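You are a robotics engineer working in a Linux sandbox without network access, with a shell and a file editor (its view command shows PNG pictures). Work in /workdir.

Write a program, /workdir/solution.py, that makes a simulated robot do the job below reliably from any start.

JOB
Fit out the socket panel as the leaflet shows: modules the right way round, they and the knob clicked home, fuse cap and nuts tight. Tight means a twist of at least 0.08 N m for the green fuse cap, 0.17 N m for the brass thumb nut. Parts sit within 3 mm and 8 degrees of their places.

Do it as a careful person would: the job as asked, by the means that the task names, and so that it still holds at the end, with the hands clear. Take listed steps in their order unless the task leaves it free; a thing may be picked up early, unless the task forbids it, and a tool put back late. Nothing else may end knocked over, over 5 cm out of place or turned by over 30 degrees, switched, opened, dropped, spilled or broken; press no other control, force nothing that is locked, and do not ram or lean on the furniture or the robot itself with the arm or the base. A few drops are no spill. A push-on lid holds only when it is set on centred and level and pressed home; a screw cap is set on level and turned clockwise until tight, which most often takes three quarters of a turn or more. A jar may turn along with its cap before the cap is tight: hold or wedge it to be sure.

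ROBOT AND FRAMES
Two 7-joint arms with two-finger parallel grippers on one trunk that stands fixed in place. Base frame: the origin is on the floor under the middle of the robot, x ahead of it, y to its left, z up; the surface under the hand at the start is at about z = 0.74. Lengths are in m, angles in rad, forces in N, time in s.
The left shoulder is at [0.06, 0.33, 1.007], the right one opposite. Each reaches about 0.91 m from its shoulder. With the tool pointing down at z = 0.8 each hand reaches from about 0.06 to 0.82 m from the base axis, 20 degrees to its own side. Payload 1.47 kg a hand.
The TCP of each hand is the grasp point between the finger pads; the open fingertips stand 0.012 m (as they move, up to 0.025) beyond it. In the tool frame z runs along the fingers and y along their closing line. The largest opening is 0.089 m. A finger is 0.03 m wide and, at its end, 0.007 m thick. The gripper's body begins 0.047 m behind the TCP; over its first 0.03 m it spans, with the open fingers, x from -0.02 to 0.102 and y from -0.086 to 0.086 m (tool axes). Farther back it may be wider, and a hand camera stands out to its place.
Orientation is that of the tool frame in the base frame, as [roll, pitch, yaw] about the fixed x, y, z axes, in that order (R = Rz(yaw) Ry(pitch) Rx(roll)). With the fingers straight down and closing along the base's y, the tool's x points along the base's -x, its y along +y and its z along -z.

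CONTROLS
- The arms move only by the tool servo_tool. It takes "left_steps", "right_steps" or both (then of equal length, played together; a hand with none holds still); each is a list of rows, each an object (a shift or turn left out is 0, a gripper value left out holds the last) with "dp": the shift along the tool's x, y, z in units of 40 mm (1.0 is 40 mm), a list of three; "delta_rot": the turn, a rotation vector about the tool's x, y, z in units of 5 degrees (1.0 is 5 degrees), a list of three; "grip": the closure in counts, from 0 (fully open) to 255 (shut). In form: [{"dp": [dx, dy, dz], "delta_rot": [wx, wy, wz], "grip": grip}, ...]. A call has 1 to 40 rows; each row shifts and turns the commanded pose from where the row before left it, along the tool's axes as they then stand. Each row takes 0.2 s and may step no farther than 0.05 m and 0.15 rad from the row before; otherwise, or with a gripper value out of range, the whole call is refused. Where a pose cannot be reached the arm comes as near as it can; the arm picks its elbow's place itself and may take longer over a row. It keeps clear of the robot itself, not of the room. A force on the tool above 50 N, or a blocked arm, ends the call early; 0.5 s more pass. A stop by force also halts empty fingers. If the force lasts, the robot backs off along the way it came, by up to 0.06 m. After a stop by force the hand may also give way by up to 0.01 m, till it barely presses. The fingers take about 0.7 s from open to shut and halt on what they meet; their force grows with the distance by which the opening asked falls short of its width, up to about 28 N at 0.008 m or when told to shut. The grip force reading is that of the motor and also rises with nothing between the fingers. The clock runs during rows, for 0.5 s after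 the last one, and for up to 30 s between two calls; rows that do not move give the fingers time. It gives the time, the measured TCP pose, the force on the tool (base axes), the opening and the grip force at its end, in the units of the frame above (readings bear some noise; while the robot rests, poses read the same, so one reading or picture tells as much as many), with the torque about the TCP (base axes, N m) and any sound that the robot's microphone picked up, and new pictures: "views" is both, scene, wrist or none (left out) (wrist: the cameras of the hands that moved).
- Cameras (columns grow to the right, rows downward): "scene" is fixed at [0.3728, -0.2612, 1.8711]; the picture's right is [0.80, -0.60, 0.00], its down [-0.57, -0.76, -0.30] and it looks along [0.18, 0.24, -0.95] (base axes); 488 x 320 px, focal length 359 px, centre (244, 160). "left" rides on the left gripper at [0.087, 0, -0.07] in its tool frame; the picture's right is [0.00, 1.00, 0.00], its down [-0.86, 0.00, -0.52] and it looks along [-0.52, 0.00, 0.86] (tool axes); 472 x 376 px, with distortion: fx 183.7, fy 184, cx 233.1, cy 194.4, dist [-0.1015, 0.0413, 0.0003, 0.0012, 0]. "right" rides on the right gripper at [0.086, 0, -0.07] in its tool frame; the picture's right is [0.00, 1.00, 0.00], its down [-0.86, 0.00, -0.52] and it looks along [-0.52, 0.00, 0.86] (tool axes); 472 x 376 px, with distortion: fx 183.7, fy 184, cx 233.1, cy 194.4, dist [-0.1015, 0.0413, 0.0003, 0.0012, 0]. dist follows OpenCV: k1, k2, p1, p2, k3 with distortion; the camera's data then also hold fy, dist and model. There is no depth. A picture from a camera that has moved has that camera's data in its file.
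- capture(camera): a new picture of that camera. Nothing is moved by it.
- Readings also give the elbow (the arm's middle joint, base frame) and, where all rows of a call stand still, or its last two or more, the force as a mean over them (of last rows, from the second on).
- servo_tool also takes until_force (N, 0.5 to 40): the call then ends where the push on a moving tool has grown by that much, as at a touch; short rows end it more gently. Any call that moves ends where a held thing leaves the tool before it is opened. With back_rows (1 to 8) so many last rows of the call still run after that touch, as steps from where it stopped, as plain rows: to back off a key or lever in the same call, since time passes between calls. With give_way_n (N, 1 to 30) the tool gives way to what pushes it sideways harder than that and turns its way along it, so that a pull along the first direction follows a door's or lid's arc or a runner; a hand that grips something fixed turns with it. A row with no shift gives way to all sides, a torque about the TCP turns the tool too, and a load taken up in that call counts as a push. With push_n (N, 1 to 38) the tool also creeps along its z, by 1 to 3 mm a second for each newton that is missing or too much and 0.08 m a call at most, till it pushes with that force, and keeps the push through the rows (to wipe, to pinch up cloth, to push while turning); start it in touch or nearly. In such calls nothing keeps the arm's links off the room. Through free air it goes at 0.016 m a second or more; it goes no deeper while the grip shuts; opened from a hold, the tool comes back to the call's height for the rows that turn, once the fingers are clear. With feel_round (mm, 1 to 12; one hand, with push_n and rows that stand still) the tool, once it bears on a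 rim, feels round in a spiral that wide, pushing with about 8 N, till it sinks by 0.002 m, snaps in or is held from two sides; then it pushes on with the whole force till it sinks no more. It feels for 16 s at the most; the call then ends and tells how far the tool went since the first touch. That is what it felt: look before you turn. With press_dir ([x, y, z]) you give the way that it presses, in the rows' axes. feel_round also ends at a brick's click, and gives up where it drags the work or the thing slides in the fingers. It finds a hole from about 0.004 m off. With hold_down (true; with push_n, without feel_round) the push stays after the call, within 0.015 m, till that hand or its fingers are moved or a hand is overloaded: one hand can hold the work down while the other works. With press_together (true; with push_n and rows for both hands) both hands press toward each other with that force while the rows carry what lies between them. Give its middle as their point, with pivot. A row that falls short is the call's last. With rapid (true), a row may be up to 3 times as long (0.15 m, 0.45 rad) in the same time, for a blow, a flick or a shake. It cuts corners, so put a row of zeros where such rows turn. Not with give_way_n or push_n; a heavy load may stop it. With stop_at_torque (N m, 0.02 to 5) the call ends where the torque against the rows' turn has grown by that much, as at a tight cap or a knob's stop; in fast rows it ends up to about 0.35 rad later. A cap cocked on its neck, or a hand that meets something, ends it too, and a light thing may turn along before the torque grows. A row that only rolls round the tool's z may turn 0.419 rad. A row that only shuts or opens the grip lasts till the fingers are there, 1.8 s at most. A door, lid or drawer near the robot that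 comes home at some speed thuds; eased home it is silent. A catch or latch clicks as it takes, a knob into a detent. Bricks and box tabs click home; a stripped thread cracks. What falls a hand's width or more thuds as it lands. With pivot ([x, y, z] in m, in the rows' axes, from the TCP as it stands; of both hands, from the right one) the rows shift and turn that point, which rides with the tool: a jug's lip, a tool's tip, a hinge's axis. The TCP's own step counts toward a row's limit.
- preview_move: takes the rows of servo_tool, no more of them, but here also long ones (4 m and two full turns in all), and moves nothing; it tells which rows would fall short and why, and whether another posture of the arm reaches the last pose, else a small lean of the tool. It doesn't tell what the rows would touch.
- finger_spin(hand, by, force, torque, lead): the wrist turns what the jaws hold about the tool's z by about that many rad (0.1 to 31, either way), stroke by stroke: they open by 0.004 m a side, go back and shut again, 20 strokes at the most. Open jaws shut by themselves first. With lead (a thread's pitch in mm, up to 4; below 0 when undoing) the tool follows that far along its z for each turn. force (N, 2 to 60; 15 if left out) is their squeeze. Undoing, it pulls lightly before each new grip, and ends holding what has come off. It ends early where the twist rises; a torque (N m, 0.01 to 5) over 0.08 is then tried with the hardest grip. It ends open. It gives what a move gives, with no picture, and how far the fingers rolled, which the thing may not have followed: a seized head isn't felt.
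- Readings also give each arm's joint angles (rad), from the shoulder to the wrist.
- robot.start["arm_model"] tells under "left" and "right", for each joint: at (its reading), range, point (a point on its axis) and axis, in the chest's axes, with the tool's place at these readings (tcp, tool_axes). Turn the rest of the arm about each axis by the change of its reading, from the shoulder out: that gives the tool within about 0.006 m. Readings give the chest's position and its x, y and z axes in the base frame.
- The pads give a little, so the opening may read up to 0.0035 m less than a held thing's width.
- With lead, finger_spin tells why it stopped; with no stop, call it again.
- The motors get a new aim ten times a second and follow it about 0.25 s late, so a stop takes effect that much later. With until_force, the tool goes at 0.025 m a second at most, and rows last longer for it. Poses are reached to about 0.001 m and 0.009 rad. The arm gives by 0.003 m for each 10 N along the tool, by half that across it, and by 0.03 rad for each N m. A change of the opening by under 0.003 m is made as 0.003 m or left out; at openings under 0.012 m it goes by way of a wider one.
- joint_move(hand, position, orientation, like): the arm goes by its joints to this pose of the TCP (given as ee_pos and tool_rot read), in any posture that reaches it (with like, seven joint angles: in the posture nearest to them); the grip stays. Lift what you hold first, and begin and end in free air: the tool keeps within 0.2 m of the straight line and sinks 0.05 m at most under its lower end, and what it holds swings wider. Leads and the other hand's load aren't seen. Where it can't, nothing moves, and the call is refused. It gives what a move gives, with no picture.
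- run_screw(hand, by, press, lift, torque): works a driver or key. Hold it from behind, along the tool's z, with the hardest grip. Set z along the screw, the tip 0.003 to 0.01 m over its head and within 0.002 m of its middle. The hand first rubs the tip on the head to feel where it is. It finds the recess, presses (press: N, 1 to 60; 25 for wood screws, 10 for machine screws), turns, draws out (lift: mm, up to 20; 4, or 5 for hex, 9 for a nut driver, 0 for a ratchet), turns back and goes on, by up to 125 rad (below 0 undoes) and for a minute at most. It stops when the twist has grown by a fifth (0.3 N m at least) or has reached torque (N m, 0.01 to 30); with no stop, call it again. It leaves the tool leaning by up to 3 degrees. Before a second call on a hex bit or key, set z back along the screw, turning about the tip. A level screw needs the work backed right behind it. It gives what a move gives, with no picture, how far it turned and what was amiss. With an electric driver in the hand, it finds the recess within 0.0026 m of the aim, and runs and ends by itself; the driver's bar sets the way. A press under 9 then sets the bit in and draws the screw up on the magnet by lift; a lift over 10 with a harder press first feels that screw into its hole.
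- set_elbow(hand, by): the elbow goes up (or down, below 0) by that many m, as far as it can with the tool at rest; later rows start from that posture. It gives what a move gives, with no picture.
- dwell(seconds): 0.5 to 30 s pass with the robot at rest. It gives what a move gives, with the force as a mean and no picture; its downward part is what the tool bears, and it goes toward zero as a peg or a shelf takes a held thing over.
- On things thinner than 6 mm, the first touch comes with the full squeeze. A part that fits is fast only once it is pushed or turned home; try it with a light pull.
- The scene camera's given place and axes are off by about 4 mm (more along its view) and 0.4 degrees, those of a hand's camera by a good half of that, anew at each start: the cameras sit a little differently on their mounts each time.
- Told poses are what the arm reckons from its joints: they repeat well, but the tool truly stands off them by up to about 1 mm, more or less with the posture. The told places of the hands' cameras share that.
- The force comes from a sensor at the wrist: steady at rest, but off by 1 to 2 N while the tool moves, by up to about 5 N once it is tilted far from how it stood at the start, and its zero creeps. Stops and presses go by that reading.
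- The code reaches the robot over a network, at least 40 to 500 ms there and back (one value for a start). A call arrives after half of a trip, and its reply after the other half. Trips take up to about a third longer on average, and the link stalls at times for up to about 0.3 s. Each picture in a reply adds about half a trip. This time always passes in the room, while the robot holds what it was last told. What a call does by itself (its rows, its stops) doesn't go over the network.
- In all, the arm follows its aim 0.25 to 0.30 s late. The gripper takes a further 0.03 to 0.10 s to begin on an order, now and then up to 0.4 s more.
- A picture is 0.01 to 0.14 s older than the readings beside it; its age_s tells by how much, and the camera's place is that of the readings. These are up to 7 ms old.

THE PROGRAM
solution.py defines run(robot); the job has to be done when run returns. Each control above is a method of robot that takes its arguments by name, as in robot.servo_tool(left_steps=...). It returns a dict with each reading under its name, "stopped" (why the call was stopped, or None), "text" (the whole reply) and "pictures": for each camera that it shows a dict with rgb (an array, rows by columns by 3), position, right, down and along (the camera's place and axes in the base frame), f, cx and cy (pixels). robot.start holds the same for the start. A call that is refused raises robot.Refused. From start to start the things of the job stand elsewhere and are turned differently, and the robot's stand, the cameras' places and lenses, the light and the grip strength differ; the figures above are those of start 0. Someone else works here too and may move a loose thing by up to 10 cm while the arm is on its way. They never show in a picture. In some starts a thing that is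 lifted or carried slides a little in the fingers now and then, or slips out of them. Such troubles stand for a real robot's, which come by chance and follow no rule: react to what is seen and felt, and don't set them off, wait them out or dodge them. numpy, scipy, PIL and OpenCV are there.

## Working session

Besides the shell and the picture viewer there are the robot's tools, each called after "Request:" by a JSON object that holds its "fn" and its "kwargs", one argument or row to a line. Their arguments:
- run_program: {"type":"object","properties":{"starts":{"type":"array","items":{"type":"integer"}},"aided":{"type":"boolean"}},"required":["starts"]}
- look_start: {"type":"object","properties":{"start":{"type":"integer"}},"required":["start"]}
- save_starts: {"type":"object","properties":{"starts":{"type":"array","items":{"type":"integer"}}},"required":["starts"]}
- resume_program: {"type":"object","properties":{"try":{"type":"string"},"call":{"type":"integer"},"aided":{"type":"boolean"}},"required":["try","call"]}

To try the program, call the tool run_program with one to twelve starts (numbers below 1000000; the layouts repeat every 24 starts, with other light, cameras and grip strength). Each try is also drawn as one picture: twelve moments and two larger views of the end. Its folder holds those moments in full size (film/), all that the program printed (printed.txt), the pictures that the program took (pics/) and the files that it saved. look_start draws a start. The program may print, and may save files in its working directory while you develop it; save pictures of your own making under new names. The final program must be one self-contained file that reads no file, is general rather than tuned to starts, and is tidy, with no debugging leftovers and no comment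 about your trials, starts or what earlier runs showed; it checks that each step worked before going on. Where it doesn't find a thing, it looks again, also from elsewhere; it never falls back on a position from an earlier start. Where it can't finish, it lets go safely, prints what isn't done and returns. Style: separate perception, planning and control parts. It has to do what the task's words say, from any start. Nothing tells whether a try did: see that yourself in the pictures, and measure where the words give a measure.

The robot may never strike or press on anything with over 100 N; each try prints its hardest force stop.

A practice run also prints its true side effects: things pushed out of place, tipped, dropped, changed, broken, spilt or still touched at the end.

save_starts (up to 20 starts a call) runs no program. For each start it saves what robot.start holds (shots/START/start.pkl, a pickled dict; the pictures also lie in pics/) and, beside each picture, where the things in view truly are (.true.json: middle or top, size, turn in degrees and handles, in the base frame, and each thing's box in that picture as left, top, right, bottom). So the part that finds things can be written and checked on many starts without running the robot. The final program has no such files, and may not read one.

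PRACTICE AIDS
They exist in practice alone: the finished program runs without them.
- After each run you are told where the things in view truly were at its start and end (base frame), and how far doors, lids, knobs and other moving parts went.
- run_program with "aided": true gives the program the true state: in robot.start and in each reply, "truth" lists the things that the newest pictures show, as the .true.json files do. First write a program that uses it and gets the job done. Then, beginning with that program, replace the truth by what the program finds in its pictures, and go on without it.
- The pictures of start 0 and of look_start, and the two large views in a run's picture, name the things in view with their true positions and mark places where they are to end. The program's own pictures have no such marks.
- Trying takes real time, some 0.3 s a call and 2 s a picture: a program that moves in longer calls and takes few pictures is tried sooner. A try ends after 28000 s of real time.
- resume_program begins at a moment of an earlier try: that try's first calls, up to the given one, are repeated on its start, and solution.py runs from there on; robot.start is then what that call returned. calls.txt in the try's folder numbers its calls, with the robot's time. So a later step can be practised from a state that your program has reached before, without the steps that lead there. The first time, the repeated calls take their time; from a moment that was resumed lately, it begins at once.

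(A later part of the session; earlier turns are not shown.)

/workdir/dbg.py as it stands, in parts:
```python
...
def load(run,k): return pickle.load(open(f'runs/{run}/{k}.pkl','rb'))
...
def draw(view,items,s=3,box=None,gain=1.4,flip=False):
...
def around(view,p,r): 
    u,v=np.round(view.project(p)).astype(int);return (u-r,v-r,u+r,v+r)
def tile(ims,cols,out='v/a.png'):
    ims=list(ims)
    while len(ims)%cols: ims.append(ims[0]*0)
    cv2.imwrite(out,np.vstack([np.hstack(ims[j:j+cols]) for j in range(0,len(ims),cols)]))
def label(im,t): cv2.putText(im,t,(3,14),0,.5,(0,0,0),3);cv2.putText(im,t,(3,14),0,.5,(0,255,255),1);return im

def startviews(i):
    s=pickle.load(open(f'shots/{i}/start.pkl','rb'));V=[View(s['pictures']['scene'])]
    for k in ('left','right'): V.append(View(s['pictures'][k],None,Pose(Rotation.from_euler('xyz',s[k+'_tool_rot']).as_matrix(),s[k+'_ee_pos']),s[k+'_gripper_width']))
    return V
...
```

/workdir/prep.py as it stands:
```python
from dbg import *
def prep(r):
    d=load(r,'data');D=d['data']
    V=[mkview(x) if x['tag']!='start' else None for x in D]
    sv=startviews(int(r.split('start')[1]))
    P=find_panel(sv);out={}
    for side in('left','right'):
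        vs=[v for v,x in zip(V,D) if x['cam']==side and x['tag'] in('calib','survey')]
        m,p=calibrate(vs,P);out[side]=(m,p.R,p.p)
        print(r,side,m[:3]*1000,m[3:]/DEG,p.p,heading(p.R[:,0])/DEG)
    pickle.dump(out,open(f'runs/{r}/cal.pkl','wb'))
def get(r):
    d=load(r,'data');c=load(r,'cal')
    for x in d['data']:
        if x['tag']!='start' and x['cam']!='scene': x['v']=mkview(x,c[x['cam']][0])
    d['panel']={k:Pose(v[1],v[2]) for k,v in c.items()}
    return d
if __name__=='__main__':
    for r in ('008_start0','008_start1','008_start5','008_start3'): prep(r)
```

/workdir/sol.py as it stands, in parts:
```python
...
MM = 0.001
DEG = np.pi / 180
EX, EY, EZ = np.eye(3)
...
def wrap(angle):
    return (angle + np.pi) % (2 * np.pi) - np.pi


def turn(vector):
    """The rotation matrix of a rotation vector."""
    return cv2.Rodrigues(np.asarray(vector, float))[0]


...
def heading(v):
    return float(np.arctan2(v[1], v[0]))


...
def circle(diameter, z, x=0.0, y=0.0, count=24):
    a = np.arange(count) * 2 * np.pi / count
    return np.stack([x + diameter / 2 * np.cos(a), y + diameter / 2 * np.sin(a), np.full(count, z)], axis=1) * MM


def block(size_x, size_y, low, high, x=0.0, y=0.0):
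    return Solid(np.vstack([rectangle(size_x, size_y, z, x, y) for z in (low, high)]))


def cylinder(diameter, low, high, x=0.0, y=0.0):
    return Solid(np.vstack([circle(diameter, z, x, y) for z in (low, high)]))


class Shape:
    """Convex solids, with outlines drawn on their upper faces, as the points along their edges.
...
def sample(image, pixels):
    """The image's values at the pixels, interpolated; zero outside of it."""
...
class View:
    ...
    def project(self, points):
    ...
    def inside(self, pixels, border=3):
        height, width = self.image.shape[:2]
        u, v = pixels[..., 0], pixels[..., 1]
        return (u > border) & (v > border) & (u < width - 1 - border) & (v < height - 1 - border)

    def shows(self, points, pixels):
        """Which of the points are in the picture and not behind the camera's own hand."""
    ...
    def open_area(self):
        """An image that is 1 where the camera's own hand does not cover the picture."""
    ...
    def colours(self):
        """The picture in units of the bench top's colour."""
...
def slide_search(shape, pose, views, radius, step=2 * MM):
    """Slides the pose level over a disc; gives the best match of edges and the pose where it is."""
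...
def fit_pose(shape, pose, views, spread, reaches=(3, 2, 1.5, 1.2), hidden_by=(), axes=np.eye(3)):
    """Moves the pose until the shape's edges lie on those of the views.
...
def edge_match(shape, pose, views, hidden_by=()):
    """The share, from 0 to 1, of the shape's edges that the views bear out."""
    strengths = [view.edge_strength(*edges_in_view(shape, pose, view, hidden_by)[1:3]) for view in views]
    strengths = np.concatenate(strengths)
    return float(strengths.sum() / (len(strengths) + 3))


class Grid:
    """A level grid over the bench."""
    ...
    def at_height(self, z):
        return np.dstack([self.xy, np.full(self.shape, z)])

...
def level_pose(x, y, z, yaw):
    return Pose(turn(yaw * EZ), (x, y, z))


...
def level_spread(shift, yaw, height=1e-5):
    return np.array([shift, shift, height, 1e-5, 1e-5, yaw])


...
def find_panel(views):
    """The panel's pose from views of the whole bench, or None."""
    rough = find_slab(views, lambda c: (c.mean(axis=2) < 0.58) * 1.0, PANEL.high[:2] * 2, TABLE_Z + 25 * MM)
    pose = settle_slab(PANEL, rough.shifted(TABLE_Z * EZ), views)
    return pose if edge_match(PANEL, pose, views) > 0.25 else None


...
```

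View /workdir/v/a.png

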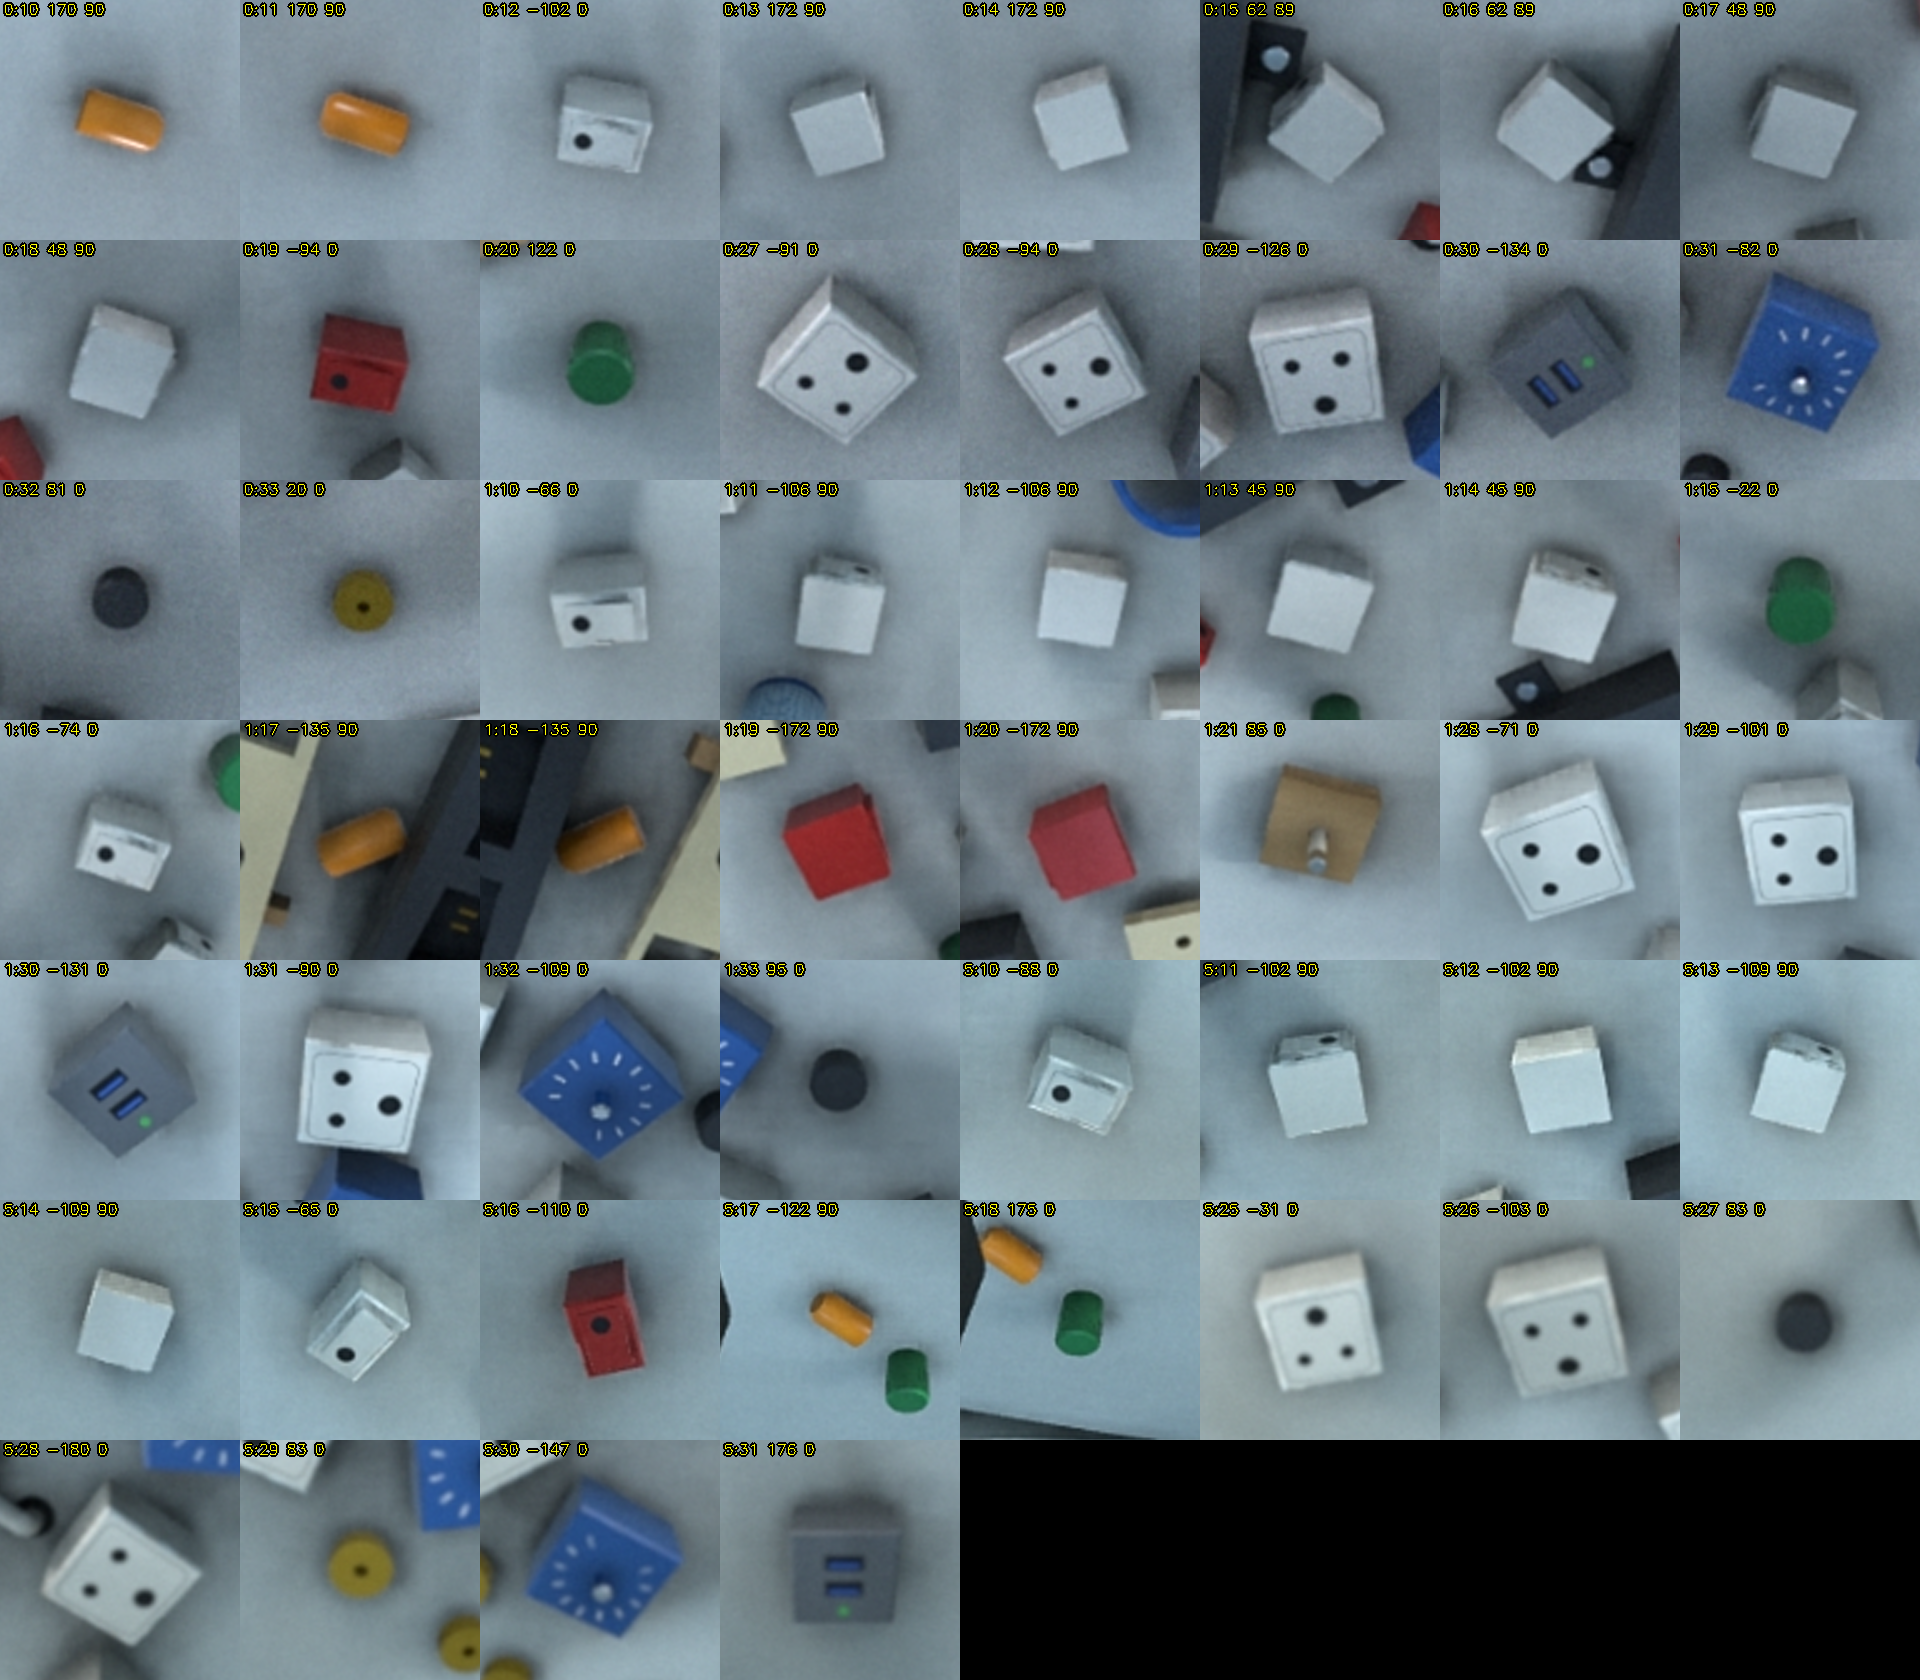

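```bash
cd /workdir && cat > meas.py <<'E'
from prep import *
B={'socket':Shape([block(42,42,0,32)]),'charger':Shape([block(42,42,0,32)]),'timer module':Shape([block(42,42,0,32)]),'switch':Shape([block(32,22,0,31)])}
def rect(v,pose,z,r=26,res=.2):
    a=np.arange(r,-r,-res)*MM;X,Y=np.meshgrid(a,a,indexing='ij')
    return sample(v.colours(),v.project(pose(np.dstack([X,Y,X*0+z*MM]))))
acc={}
for r in ('008_start0','008_start1','008_start5','008_start3'):
  d=get(r)
  for i,x in enumerate(d['data']):
    if x['tag']=='close' and x['part']['tilt']<5 and not(r[-1]=='3' and x['cam']=='right'):
        t=x['part'];k=[k for k in B if k in t['name']]
        if not k: continue
        k=k[0];v=x['v'];p=level_pose(*t['centre'][:2],.74,(t['yaw']+90)*DEG)
        q=fit_pose(B[k],p,[v],level_spread(2*MM,2*DEG))
        print(r[-1],i,k,(q.p-p.p)*1000,round(wrap(heading(q.R[:,0])-heading(p.R[:,0]))/DEG,1),round(edge_match(B[k],q,[v]),2))
        acc.setdefault(t['name'],[]).append(rect(v,q,32 if k!='switch' else 33.5))
ims=[]
for k,a in acc.items():
    im=cv2.convertScaleAbs(cv2.resize(np.mean(a,0)[...,::-1],None,fx=2,fy=2),alpha=190)
    for m in range(-25,26,5):
        u=int((26-m)*10);cv2.line(im,(u,0),(u,10),(0,0,255));cv2.line(im,(0,u),(10,u),(0,0,255));cv2.putText(im,str(m),(u-8,22),0,.35,(0,0,255));cv2.putText(im,str(m),(12,u+4),0,.35,(0,0,255))
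    ims.append(im);print(k,len(a))
tile(ims,3)
E
python meas.py
```

```text
0 12 switch [0.072  0.7608 0.    ] 0.6 0.55
0 19 switch [ 0.5948  0.8986 -0.0001] -0.3 0.71
0 27 socket [-0.8358  0.7767 -0.0001] -0.4 0.57
0 28 socket [-0.6597  1.1117 -0.0001] -0.0 0.55
0 29 socket [-0.1454  0.4126 -0.0001] -0.3 0.53
0 30 charger [ 0.0979  0.4841 -0.0001] -0.1 0.38
0 31 timer module [-0.8678  0.7466 -0.0001] -0.7 0.59
1 10 switch [ 0.4297 -0.1251 -0.    ] 0.3 0.51
1 16 switch [ 0.2541 -0.5825 -0.    ] 0.6 0.5
1 28 socket [ 0.1273  0.9874 -0.0001] 0.2 0.61
1 29 socket [-0.0051  0.7432 -0.0002] -0.6 0.63
1 30 charger [ 0.4075  0.5981 -0.0001] 0.4 0.49
1 31 socket [-0.4461  0.9814 -0.0002] -0.4 0.59
1 32 timer module [ 0.2713  0.6867 -0.0002] -0.8 0.57
5 10 switch [ 0.7138 -0.676  -0.    ] 0.4 0.45
5 15 switch [ 0.3964 -1.1476 -0.    ] 0.3 0.54
5 16 switch [ 0.1575 -1.4835 -0.0001] -0.2 0.64
5 25 socket [-0.1192  0.2506  0.    ] -0.6 0.7
5 26 socket [ 0.0205 -0.5128  0.    ] -0.0 0.6
5 28 socket [-0.5023 -0.022  -0.    ] -0.2 0.6
5 30 timer module [-0.0819  0.3932 -0.0001] 0.7 0.62
5 31 charger [0.8537 0.592  0.    ] -0.1 0.57
3 10 switch [-0.1096  0.7399  0.    ] 0.8 0.49
3 11 switch [-0.6557  0.778   0.    ] 0.4 0.55
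3 14 switch [-1.3504  0.2899  0.0001] 0.4 0.55
3 15 switch [-0.7297 -0.6478 -0.0001] 0.3 0.6
3 16 switch [-0.4338 -0.6137 -0.0001] 0.2 0.7
white switch module 9
red switch module 3
white socket module 9
grey charger module 3
blue timer module 3
```

View /workdir/v/a.png

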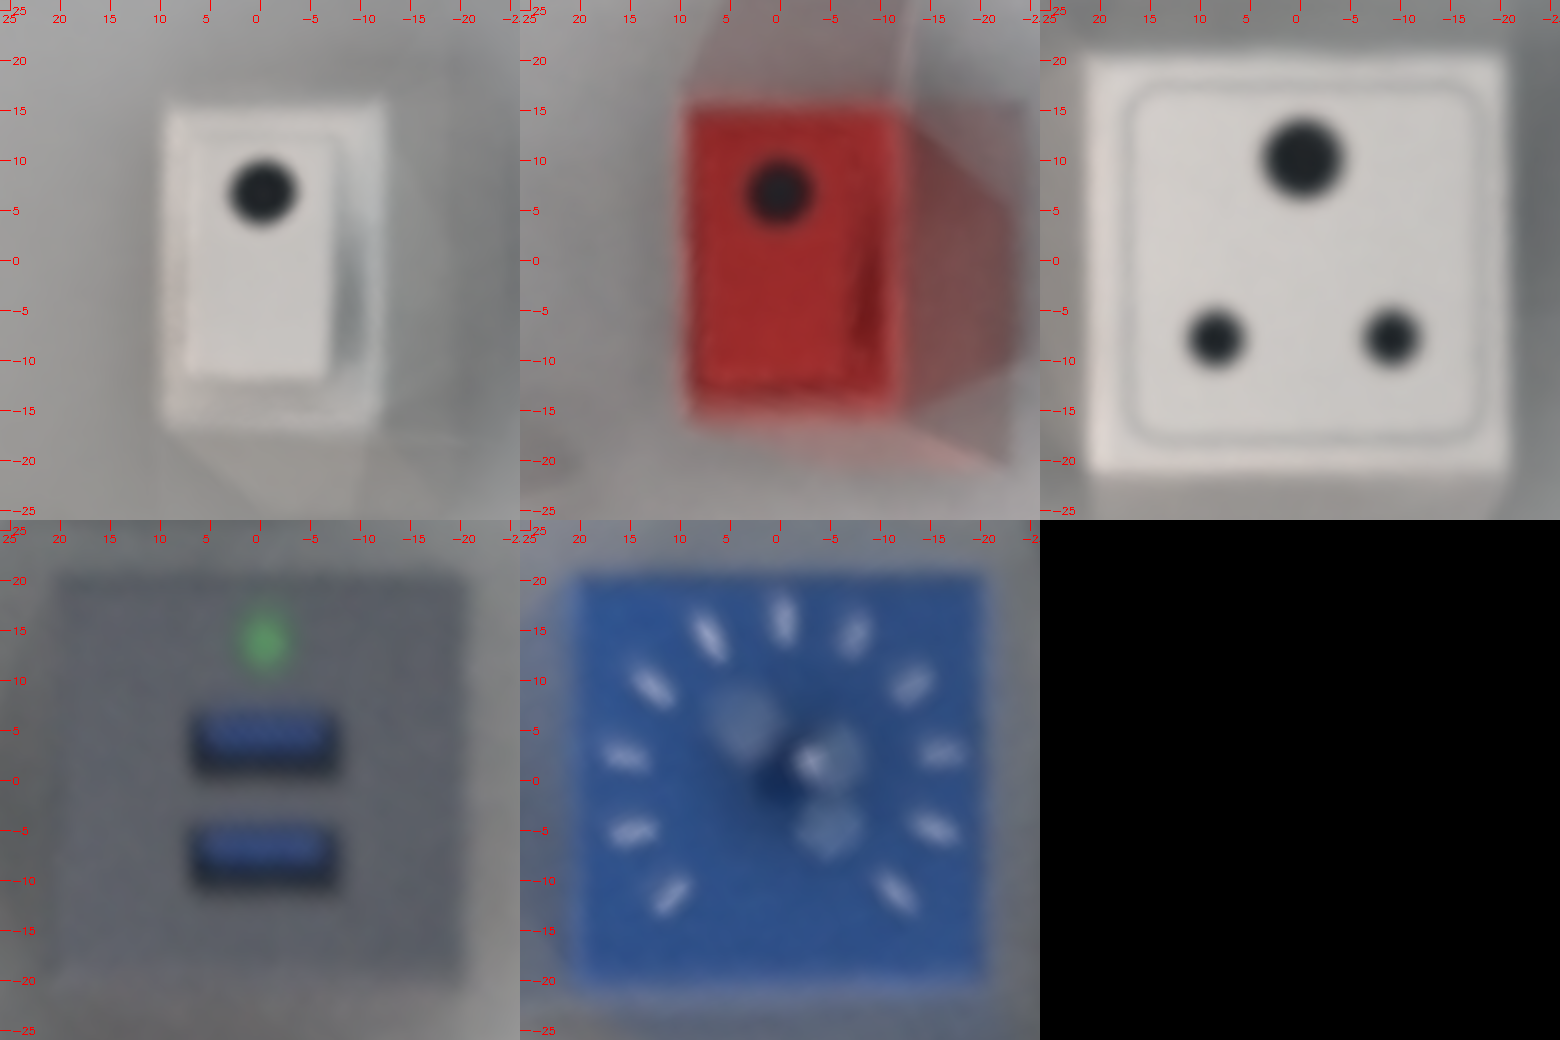

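```bash
cd /workdir
cat > meas2.py <<'E'
from prep import *
def rect(v,pose,z,rx,ry,res):
    X,Y=np.meshgrid(np.arange(rx,-rx,-res)*MM,np.arange(ry,-ry,-res)*MM,indexing='ij');P=pose(np.dstack([X,Y,X*0+z*MM]));px=v.project(P)
    w=(sample(v.open_area(),px)>.99)/np.linalg.norm(P-v.eye,axis=2)**6
    return sample(v.colours(),px),w
ims=[]
for name,wd in(('narrow',46),('wide',56)):
  A=0;W=1e-9
  for r in ('008_start0','008_start1','008_start5'):
    d=get(r);t=[t for t in d['truth'] if name in t['name']][0]
    vs=[x['v'] for x in d['data'] if x['tag'] in('calib','survey')]
    S=Shape([block(wd,410,0,8)]);p=level_pose(*t['centre'][:2],.752,(t['yaw']+90)*DEG);q=fit_pose(S,p,vs,level_spread(2*MM,DEG));print(q.p-p.p,t['yaw'],heading(q.R[:,0])/DEG)
    for v in vs:
        c,w=rect(v,q,8,45,225,.25);A=A+c*w[...,None];W=W+w
  im=cv2.convertScaleAbs((A/W[...,None])[...,::-1],alpha=190)
  for m in range(-220,221,10):
    u=int((225-m)*4);cv2.line(im,(u,0),(u,10),(0,0,255));cv2.putText(im,str(m),(u-12,22),0,.35,(0,0,255))
  for m in range(-40,41,10):
    u=int((45-m)*4);cv2.line(im,(0,u),(10,u),(0,0,255));cv2.putText(im,str(m),(12,u+4),0,.35,(0,0,255))
  ims.append(im)
tile(ims,1)
ims=[]
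for r in ('008_start0','008_start1','008_start5','008_start3'):
    d=get(r);t=[t for t in d['truth'] if 'pilot' in t['name']][0];print(t)
    for x in d['data']:
        if 'v' in x and x['cam']=='left':
            v=x['v'];c=np.array(t['centre']);px=v.project(c[None])
            if v.shows(c[None],px)[0] and np.linalg.norm(c-v.eye)<.27:
                im=draw(v,[],5,around(v,c,24),1.3);a=t['yaw']*DEG
                for k,col in((0,(0,0,255)),(1,(0,255,0))):
                    e=(v.project(c+.022*turn(a*EZ)[:,k])-np.round(px[0])+24.5)*5;cv2.circle(im,tuple(e.astype(int)),3,col,-1)
                ims.append(label(im,r[-1]+' %d'%(np.linalg.norm(c-v.eye)*1000)))
tile(ims,8,'v/b.png')
for r in ('008_start0','008_start1','008_start5','008_start3'):
    print([ (t['name'][:9],t['yaw'],t['centre'],t['size']) for t in get(r)['truth'] if t['tilt']>45 or 'cart' in t['name']])
E
python meas2.py
```

```text
[0.0003 0.0008 0.    ] -90.0 -0.650132738203186
[ 0.0002 -0.0001  0.    ] -90.0 -0.06788158531214745
[ 0.0001 -0.0007  0.    ] -87.0 3.0258942837314287
[-0.      0.0003  0.    ] -90.0 -0.5459280953760131
[0.0003 0.0001 0.    ] -90.0 -0.06102924511712497
[ 0.0001 -0.0006 -0.    ] -87.0 3.0557186816117037
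{'name': 'amber pilot light', 'centre': [0.388, 0.081, 0.749], 'size': [0.018, 0.018, 0.033], 'yaw': 170.0, 'tilt': 90, 'foot_top_z': [0.74, 0.758]}
{'name': 'amber pilot light', 'centre': [0.649, 0.037, 0.749], 'size': [0.018, 0.018, 0.033], 'yaw': -135.0, 'tilt': 90, 'foot_top_z': [0.74, 0.758]}
{'name': 'amber pilot light', 'centre': [0.878, 0.324, 0.749], 'size': [0.018, 0.018, 0.033], 'yaw': -122.0, 'tilt': 90, 'foot_top_z': [0.74, 0.758]}
{'name': 'amber pilot light', 'centre': [0.516, 0.344, 0.749], 'size': [0.018, 0.018, 0.033], 'yaw': -20.0, 'tilt': 90, 'foot_top_z': [0.74, 0.758]}
[('white swi', 172.0, [0.532, 0.363, 0.751], [0.022, 0.032, 0.035]), ('white swi', 62.0, [0.584, 0.215, 0.751], [0.022, 0.032, 0.035]), ('white swi', 48.0, [0.61, 0.349, 0.751], [0.022, 0.032, 0.035]), ('amber pil', 170.0, [0.388, 0.081, 0.749], [0.018, 0.018, 0.033])]
[('white car', 85.0, [0.767, 0.285, 0.76], [0.006, 0.006, 0.032]), ('white swi', -106.0, [0.584, 0.382, 0.751], [0.022, 0.032, 0.035]), ('white swi', 45.0, [0.602, 0.227, 0.751], [0.022, 0.032, 0.035]), ('red switc', -172.0, [0.668, 0.213, 0.751], [0.022, 0.032, 0.035]), ('amber pil', -135.0, [0.649, 0.037, 0.749], [0.018, 0.018, 0.033])]
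[('white swi', -109.0, [0.518, 0.4, 0.751], [0.022, 0.032, 0.035]), ('white swi', -102.0, [0.491, 0.284, 0.751], [0.022, 0.032, 0.035]), ('amber pil', -122.0, [0.878, 0.324, 0.749], [0.018, 0.018, 0.033])]
[('white car', 76.0, [0.777, 0.364, 0.76], [0.006, 0.006, 0.032]), ('amber pil', -20.0, [0.516, 0.344, 0.749], [0.018, 0.018, 0.033])]
```

View /workdir/v/a.png

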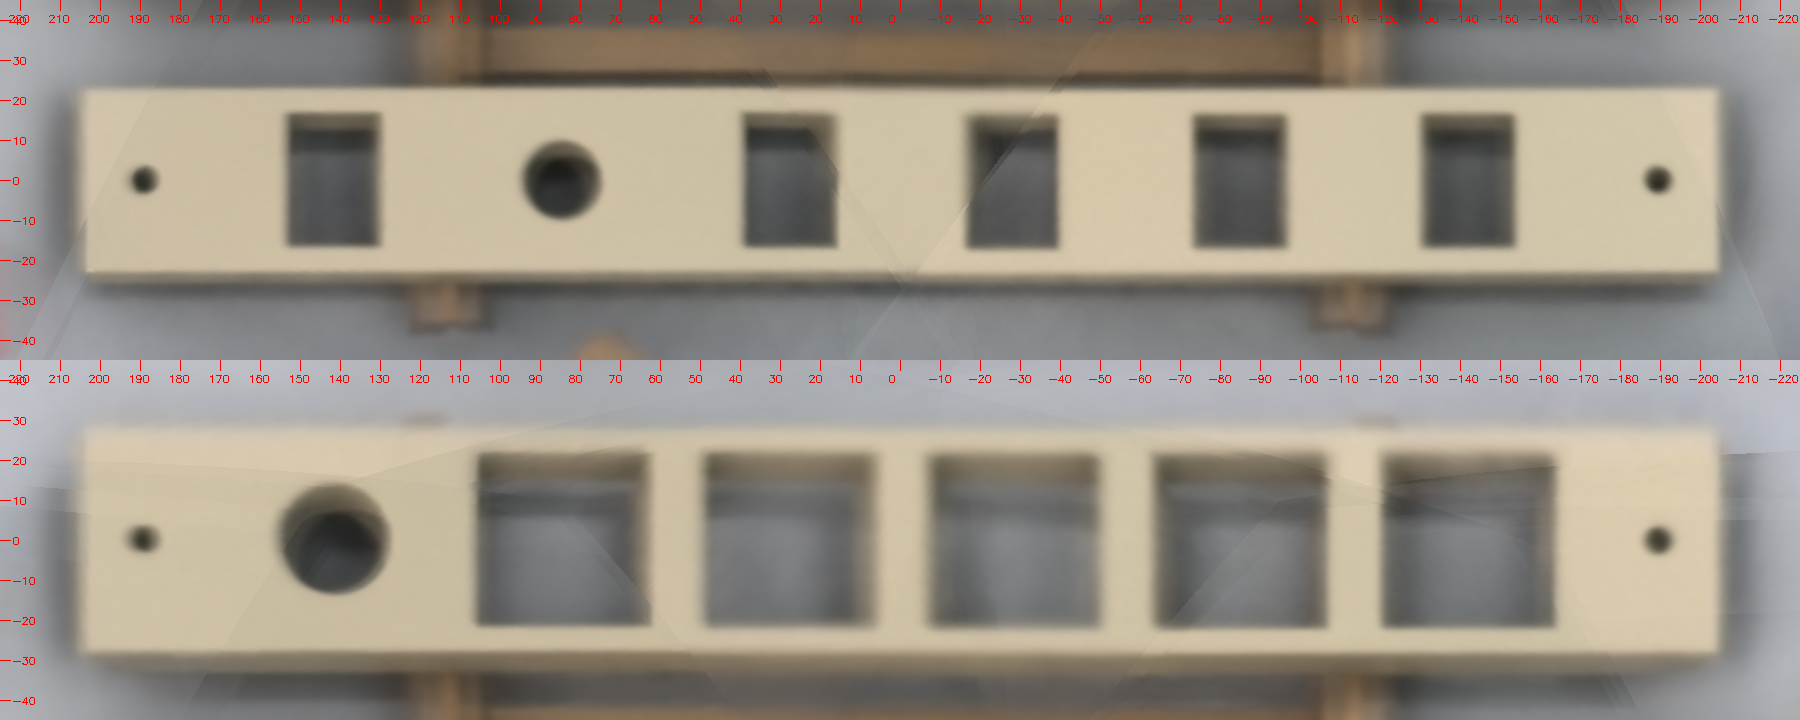

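View /workdir/v/b.png

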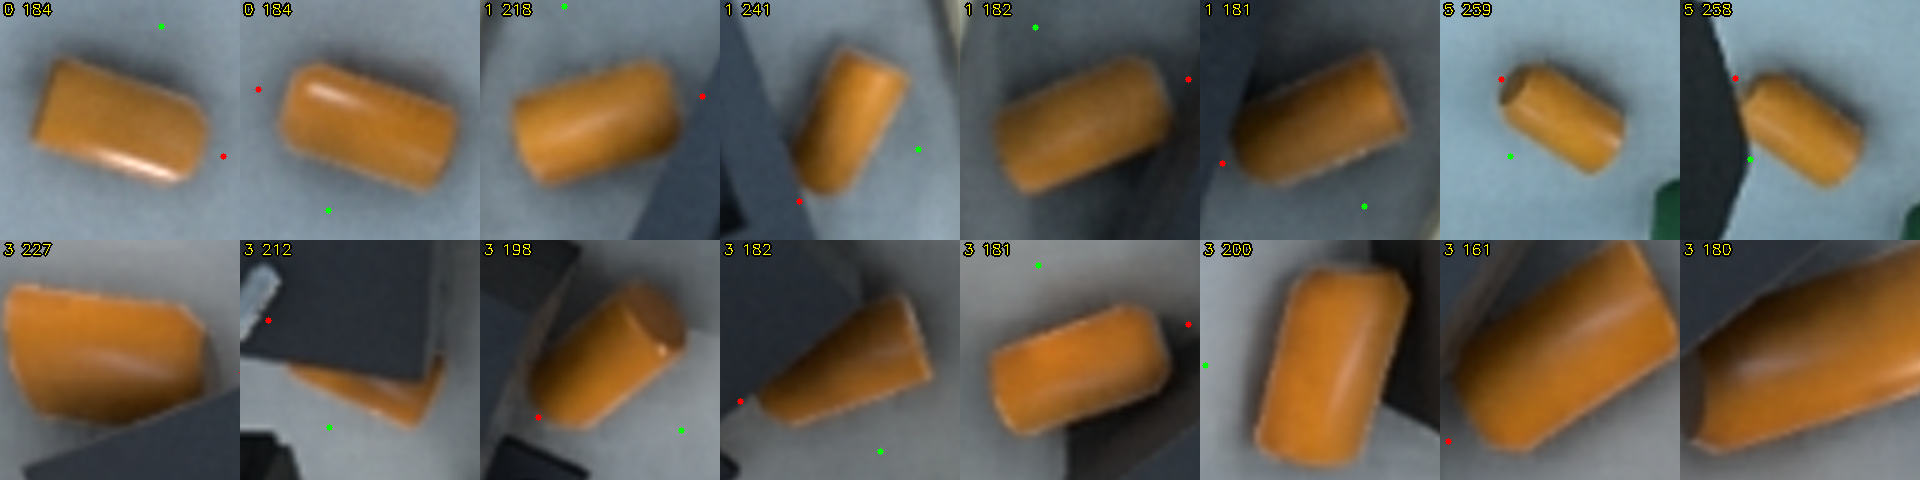

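```bash
cd /workdir
cat > meas3.py <<'E'
from prep import *
import json
acc={};ims=[]
for i in range(28):
    V=startviews(i);T={}
    for c in ('scene','left','right'):
        for t in json.load(open(f'shots/{i}/pics/000_{c}.true.json'))['things']: T[(t['name'],tuple(t['centre']))]=t
    for t in T.values():
        c=np.array(t['centre']);c[2]=t['foot_top_z'][1]-.002
        if 'plate' in t['name']: c=c+turn(t['yaw']*DEG*EZ)[:,0]*.175
        for v in V[1:]:
            px=v.project(c[None])
            if sample(v.open_area(),px)[0]>.99 and v.inside(px,20)[0] and np.linalg.norm(c-v.eye)<.56:
                g=np.mgrid[-1:2,-1:2].reshape(2,-1).T*.8
                acc.setdefault(t['name'],[]).append(np.median(sample(v.colours(),px+g),0))
    if i<24:
        P=find_panel(V);g=Grid(4*MM,(-.4,-.8),(.6,.8));im=sample(V[0].colours(),V[0].project(P(g.at_height(0))))[::-1,::-1,::-1]
        im=cv2.convertScaleAbs(im,alpha=170)
        for y in(-.57,.47): cv2.line(im,(int((.8-y)*250),0),(int((.8-y)*250),250),(0,0,255))
        cv2.line(im,(0,75),(400,75),(0,255,0))
        ims.append(label(im,'%d %.2f'%(i,P.p[1])))
tile(ims,4)
for k,a in acc.items():
    a=np.log(np.array(a)+.02);f=np.c_[a[:,0]-a[:,1],a[:,2]-a[:,1],a.mean(1)];print(k,len(a),np.exp(np.median(a,0)).round(2),'|',np.percentile(f,10,0).round(2),np.percentile(f,50,0).round(2),np.percentile(f,90,0).round(2))
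E
python meas3.py
```

```text
narrow cover plate 19 [1.16 1.08 0.9 ] | [ 0.07 -0.19  0.02] [ 0.08 -0.18  0.04] [ 0.08 -0.16  0.06]
white socket module 78 [1.28 1.26 1.25] | [ 0.01 -0.01  0.18] [ 0.02 -0.    0.23] [0.03 0.01 0.26]
grey charger module 16 [0.39 0.46 0.59] | [-0.21  0.14 -0.98] [-0.15  0.27 -0.75] [-0.07  0.35 -0.55]
blue timer module 12 [0.4  0.54 0.82] | [-0.45  0.33 -0.71] [-0.31  0.39 -0.59] [-0.24  0.5  -0.45]
white switch module 130 [1.24 1.21 1.2 ] | [ 0.01 -0.01  0.1 ] [ 0.02 -0.01  0.2 ] [0.04 0.   0.24]
red switch module 28 [1.   0.28 0.28] | [ 1.15 -0.04 -0.91] [ 1.25 -0.01 -0.85] [ 1.31  0.04 -0.8 ]
amber pilot light 30 [1.21 0.75 0.32] | [ 0.4  -1.05 -0.55] [ 0.49 -0.86 -0.41] [ 0.52 -0.46 -0.23]
white cartridge fuse 8 [0.79 0.71 0.63] | [-0.02 -0.18 -0.54] [ 0.07 -0.07 -0.35] [ 0.18 -0.03 -0.12]
wide cover plate 14 [1.16 1.08 0.91] | [ 0.07 -0.19  0.02] [ 0.08 -0.18  0.05] [ 0.08 -0.16  0.07]
black timer knob 7 [0.3  0.33 0.36] | [-0.11  0.08 -1.15] [-0.07  0.1  -1.11] [-0.05  0.12 -1.03]
green fuse cap 6 [0.28 0.66 0.43] | [-0.98 -0.43 -0.98] [-0.87 -0.4  -0.83] [-0.76 -0.36 -0.82]
brass thumb nut 1 [0.53 0.45 0.17] | [ 0.18 -0.96 -1.07] [ 0.18 -0.96 -1.07] [ 0.18 -0.96 -1.07]
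```

View /workdir/v/a.png

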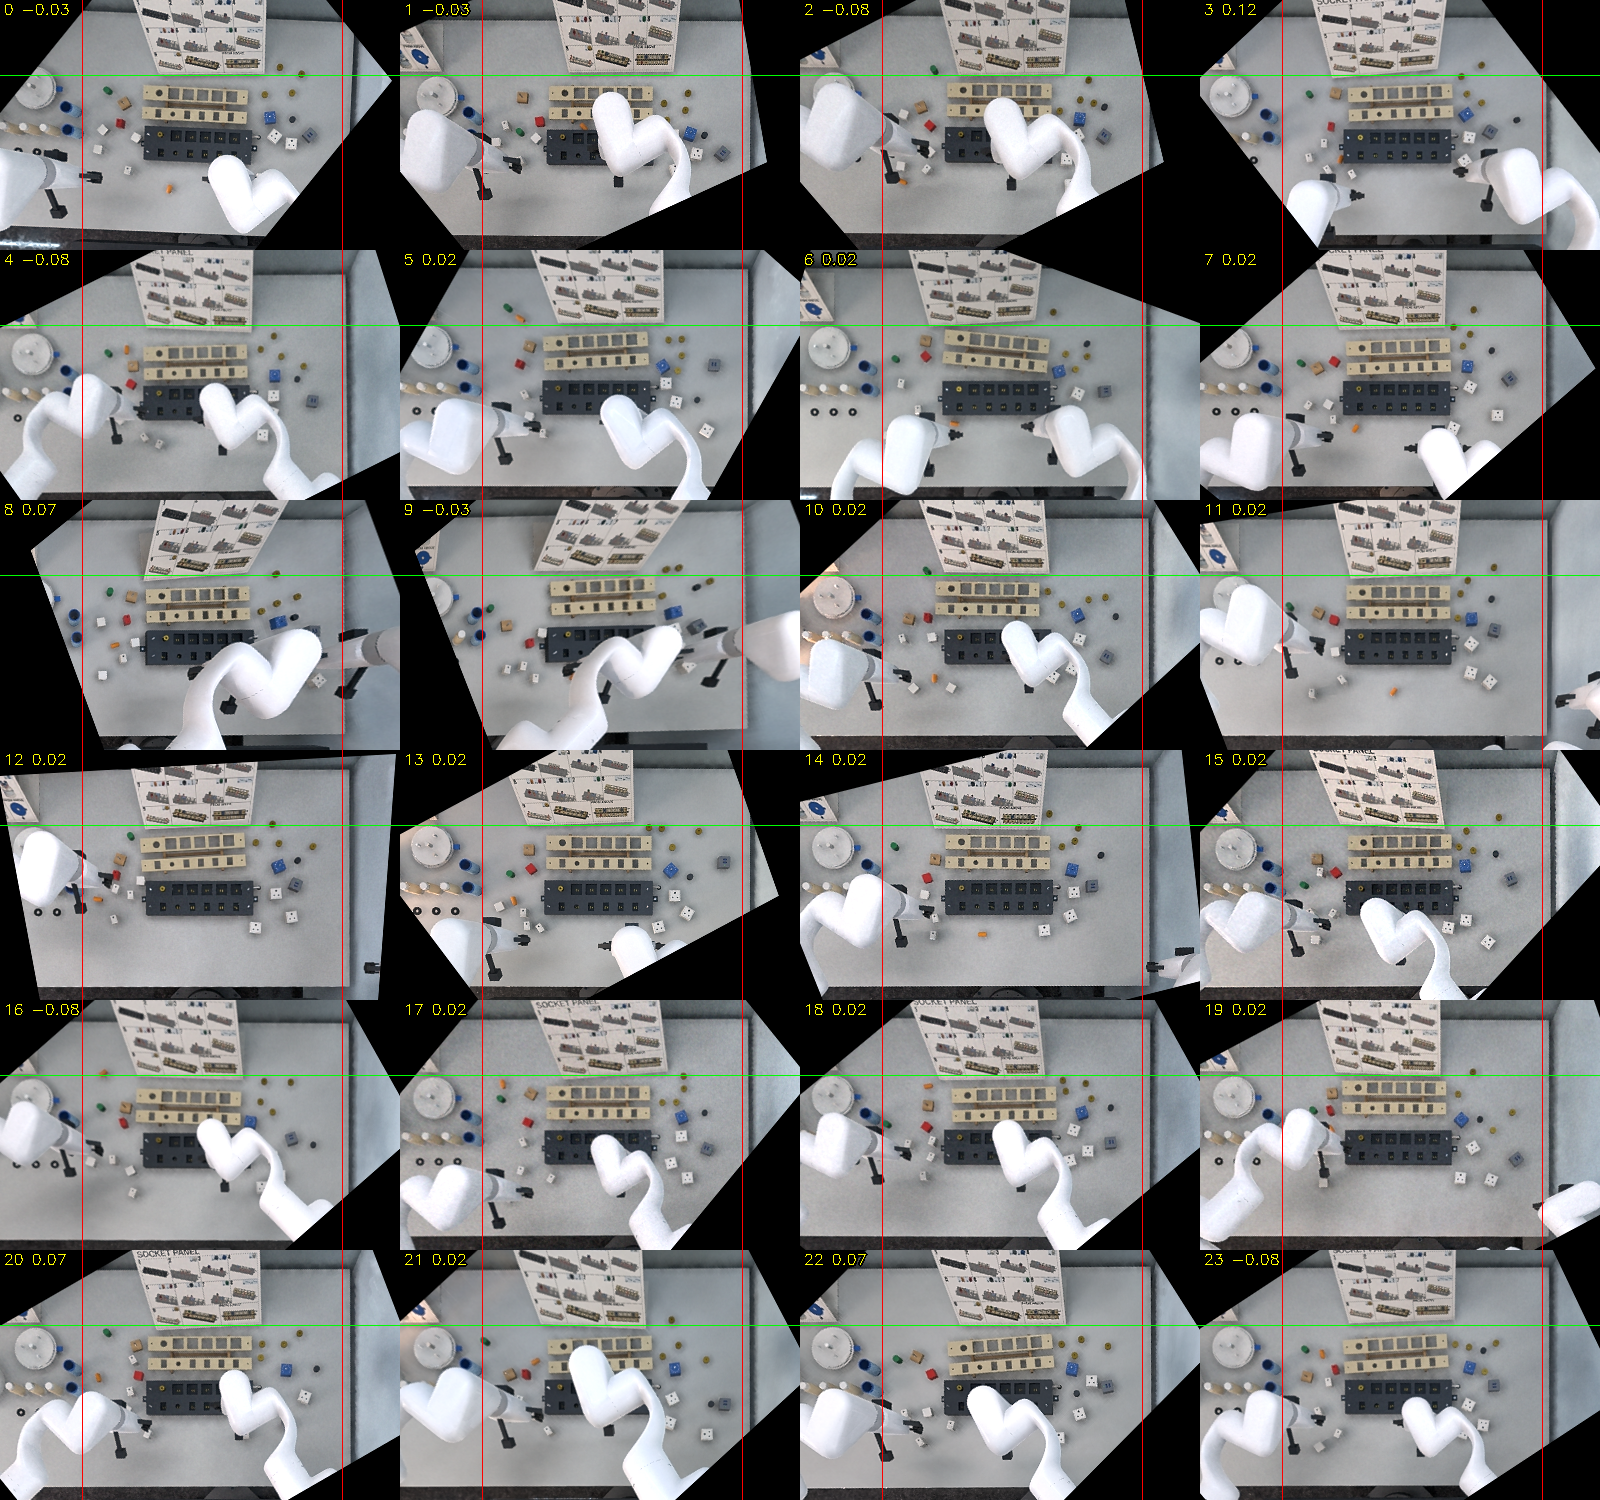

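```bash
cd /workdir
cat > meas4.py <<'E'
from prep import *
import itertools
def best(make,grid,pose,vs,sp):
    out=[]
    for g in itertools.product(*grid):
        S=make(*g);q=fit_pose(S,pose,vs,sp);out.append((round(edge_match(S,q,vs),3),g))
    print(sorted(out)[::-1][:5]);S=make(*max(out)[1]);return S,fit_pose(S,pose,vs,sp)
ims=[]
for r in ('008_start1','008_start3'):
    d=get(r);t=[t for t in d['truth'] if 'cart' in t['name']][0];c=np.array(t['centre'])
    vs=sorted([x['v'] for x in d['data'] if 'v' in x and x['cam']=='left' and x['v'].shows(c[None],x['v'].project(c[None]))[0]],key=lambda v:np.linalg.norm(v.eye-c))[:6]
    S=Shape([block(36,36,0,16)]);p=max((slide_search(S,level_pose(*c[:2],.74,a*DEG),vs,3*MM) for a in range(0,90,5)),key=lambda t:t[0])[1]
    S,q=best(lambda w,h:Shape([block(w,w,0,h),cylinder(6,h,36)]),[(34,36,38,40),(12,14,16,18,20,22)],p,vs,level_spread(2*MM,3*DEG));print(q.p-c)
    ims+=[draw(v,[(S,q)],4,around(v,c,40),1.3) for v in vs[:3]]
for r in ('008_start0','008_start1'):
    d=get(r);t=[t for t in d['truth'] if 'narrow' in t['name']][0];p=level_pose(*t['centre'][:2],.74,(t['yaw']+90)*DEG)
    vs=[x['v'] for x in d['data'] if x['tag'] in('calib','survey')]
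    S,q=best(lambda x,w,h:Shape([block(w,214,0,h,x)]),[(34,36,38,40,42),(10,12,14),(4,6,8,10,12,16)],p,vs,level_spread(1e-5,1e-5))
    for i in (5,6,22+(r[-1]=='1')):
        v=d['data'][i]['v'];ims.append(draw(v,[],2,around(v,p((.03,.113 if i<10 else -.113,.01)),80),1.3))
tile(ims,6)
d=get('008_start0');print([ (np.median(sample(x['v'].colours(),x['v'].project(np.array(x['part']['centre'])+np.random.randn(50,3)*.004)),0).round(2),x['part']['name'][:12]) for r in('008_start0','008_start1','008_start5') for x in get(r)['data'] if 'part' in x and 'white s' not in x['part']['name']])
E
python meas4.py; ls runs/006_start1 runs/006_start1/film runs/007_start1/film
```

```text
[(0.568, (40, 14)), (0.503, (40, 16)), (0.483, (38, 16)), (0.482, (38, 18)), (0.478, (38, 14))]
[ 0.0001 -0.0006 -0.02  ]
[(0.521, (40, 14)), (0.505, (40, 12)), (0.459, (40, 16)), (0.453, (38, 14)), (0.428, (38, 12))]
[-0.0003 -0.0013 -0.02  ]
[(0.408, (42, 10, 8)), (0.395, (40, 10, 10)), (0.376, (42, 12, 8)), (0.363, (42, 10, 10)), (0.354, (40, 12, 12))]
[(0.436, (42, 12, 6)), (0.428, (42, 10, 4)), (0.418, (38, 10, 12)), (0.415, (40, 10, 10)), (0.409, (42, 10, 6))]
[(array([1.03, 0.62, 0.23], dtype=float32), 'amber pilot '), (array([1.19, 0.67, 0.24], dtype=float32), 'amber pilot '), (array([0.67, 0.22, 0.22], dtype=float32), 'red switch m'), (array([0.21, 0.52, 0.34], dtype=float32), 'green fuse c'), (array([0.45, 0.46, 0.52], dtype=float32), 'grey charger'), (array([0.24, 0.4 , 0.7 ], dtype=float32), 'blue timer m'), (array([0.27, 0.28, 0.32], dtype=float32), 'black timer '), (array([0.67, 0.53, 0.17], dtype=float32), 'brass thumb '), (array([0.2 , 0.52, 0.33], dtype=float32), 'green fuse c'), (array([0.78, 0.49, 0.22], dtype=float32), 'amber pilot '), (array([0.67, 0.42, 0.18], dtype=float32), 'amber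 pilot '), (array([0.83, 0.21, 0.21], dtype=float32), 'red switch m'), (array([0.83, 0.31, 0.35], dtype=float32), 'red switch m'), (array([0.72, 0.59, 0.48], dtype=float32), 'white cartri'), (array([0.32, 0.42, 0.56], dtype=float32), 'grey charger'), (array([0.21, 0.35, 0.58], dtype=float32), 'blue timer m'), (array([0.21, 0.23, 0.26], dtype=float32), 'black timer '), (array([0.73, 0.24, 0.24], dtype=float32), 'red switch m'), (array([1.28, 0.74, 0.25], dtype=float32), 'amber pilot '), (array([0.22, 0.51, 0.32], dtype=float32), 'green fuse c'), (array([0.28, 0.3 , 0.32], dtype=float32), 'black timer '), (array([0.79, 0.64, 0.23], dtype=float32), 'brass thumb '), (array([0.24, 0.42, 0.73], dtype=float32), 'blue timer m'), (array([0.37, 0.41, 0.55], dtype=float32), 'grey charger')]
runs/006_start1:
Ka.pkl
Kb.pkl
Kc.pkl
Kd.pkl
Ke.pkl
Sa.pkl
Sb.pkl
Sc.pkl
Sd.pkl
Se.pkl
Ta.pkl
Tb.pkl
Tc.pkl
Td.pkl
Te.pkl
Wa.pkl
Wb.pkl
Wc.pkl
Wd.pkl
We.pkl
calls.txt
film
film.png
pics
printed.txt
solution.py

runs/006_start1/film:
00_0s.png
01_11s.png
02_24s.png
03_34s.png
04_49s.png
05_62s.png
06_75s.png
07_87s.png
08_109s.png
09_124s.png
10_142s.png
11_147s.png

runs/007_start1/film:
00_0s.png
01_18s.png
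02_32s.png
03_46s.png
04_60s.png
05_113s.png
06_149s.png
07_178s.png
08_185s.png
09_225s.png
10_282s.png
11_288s.png
```

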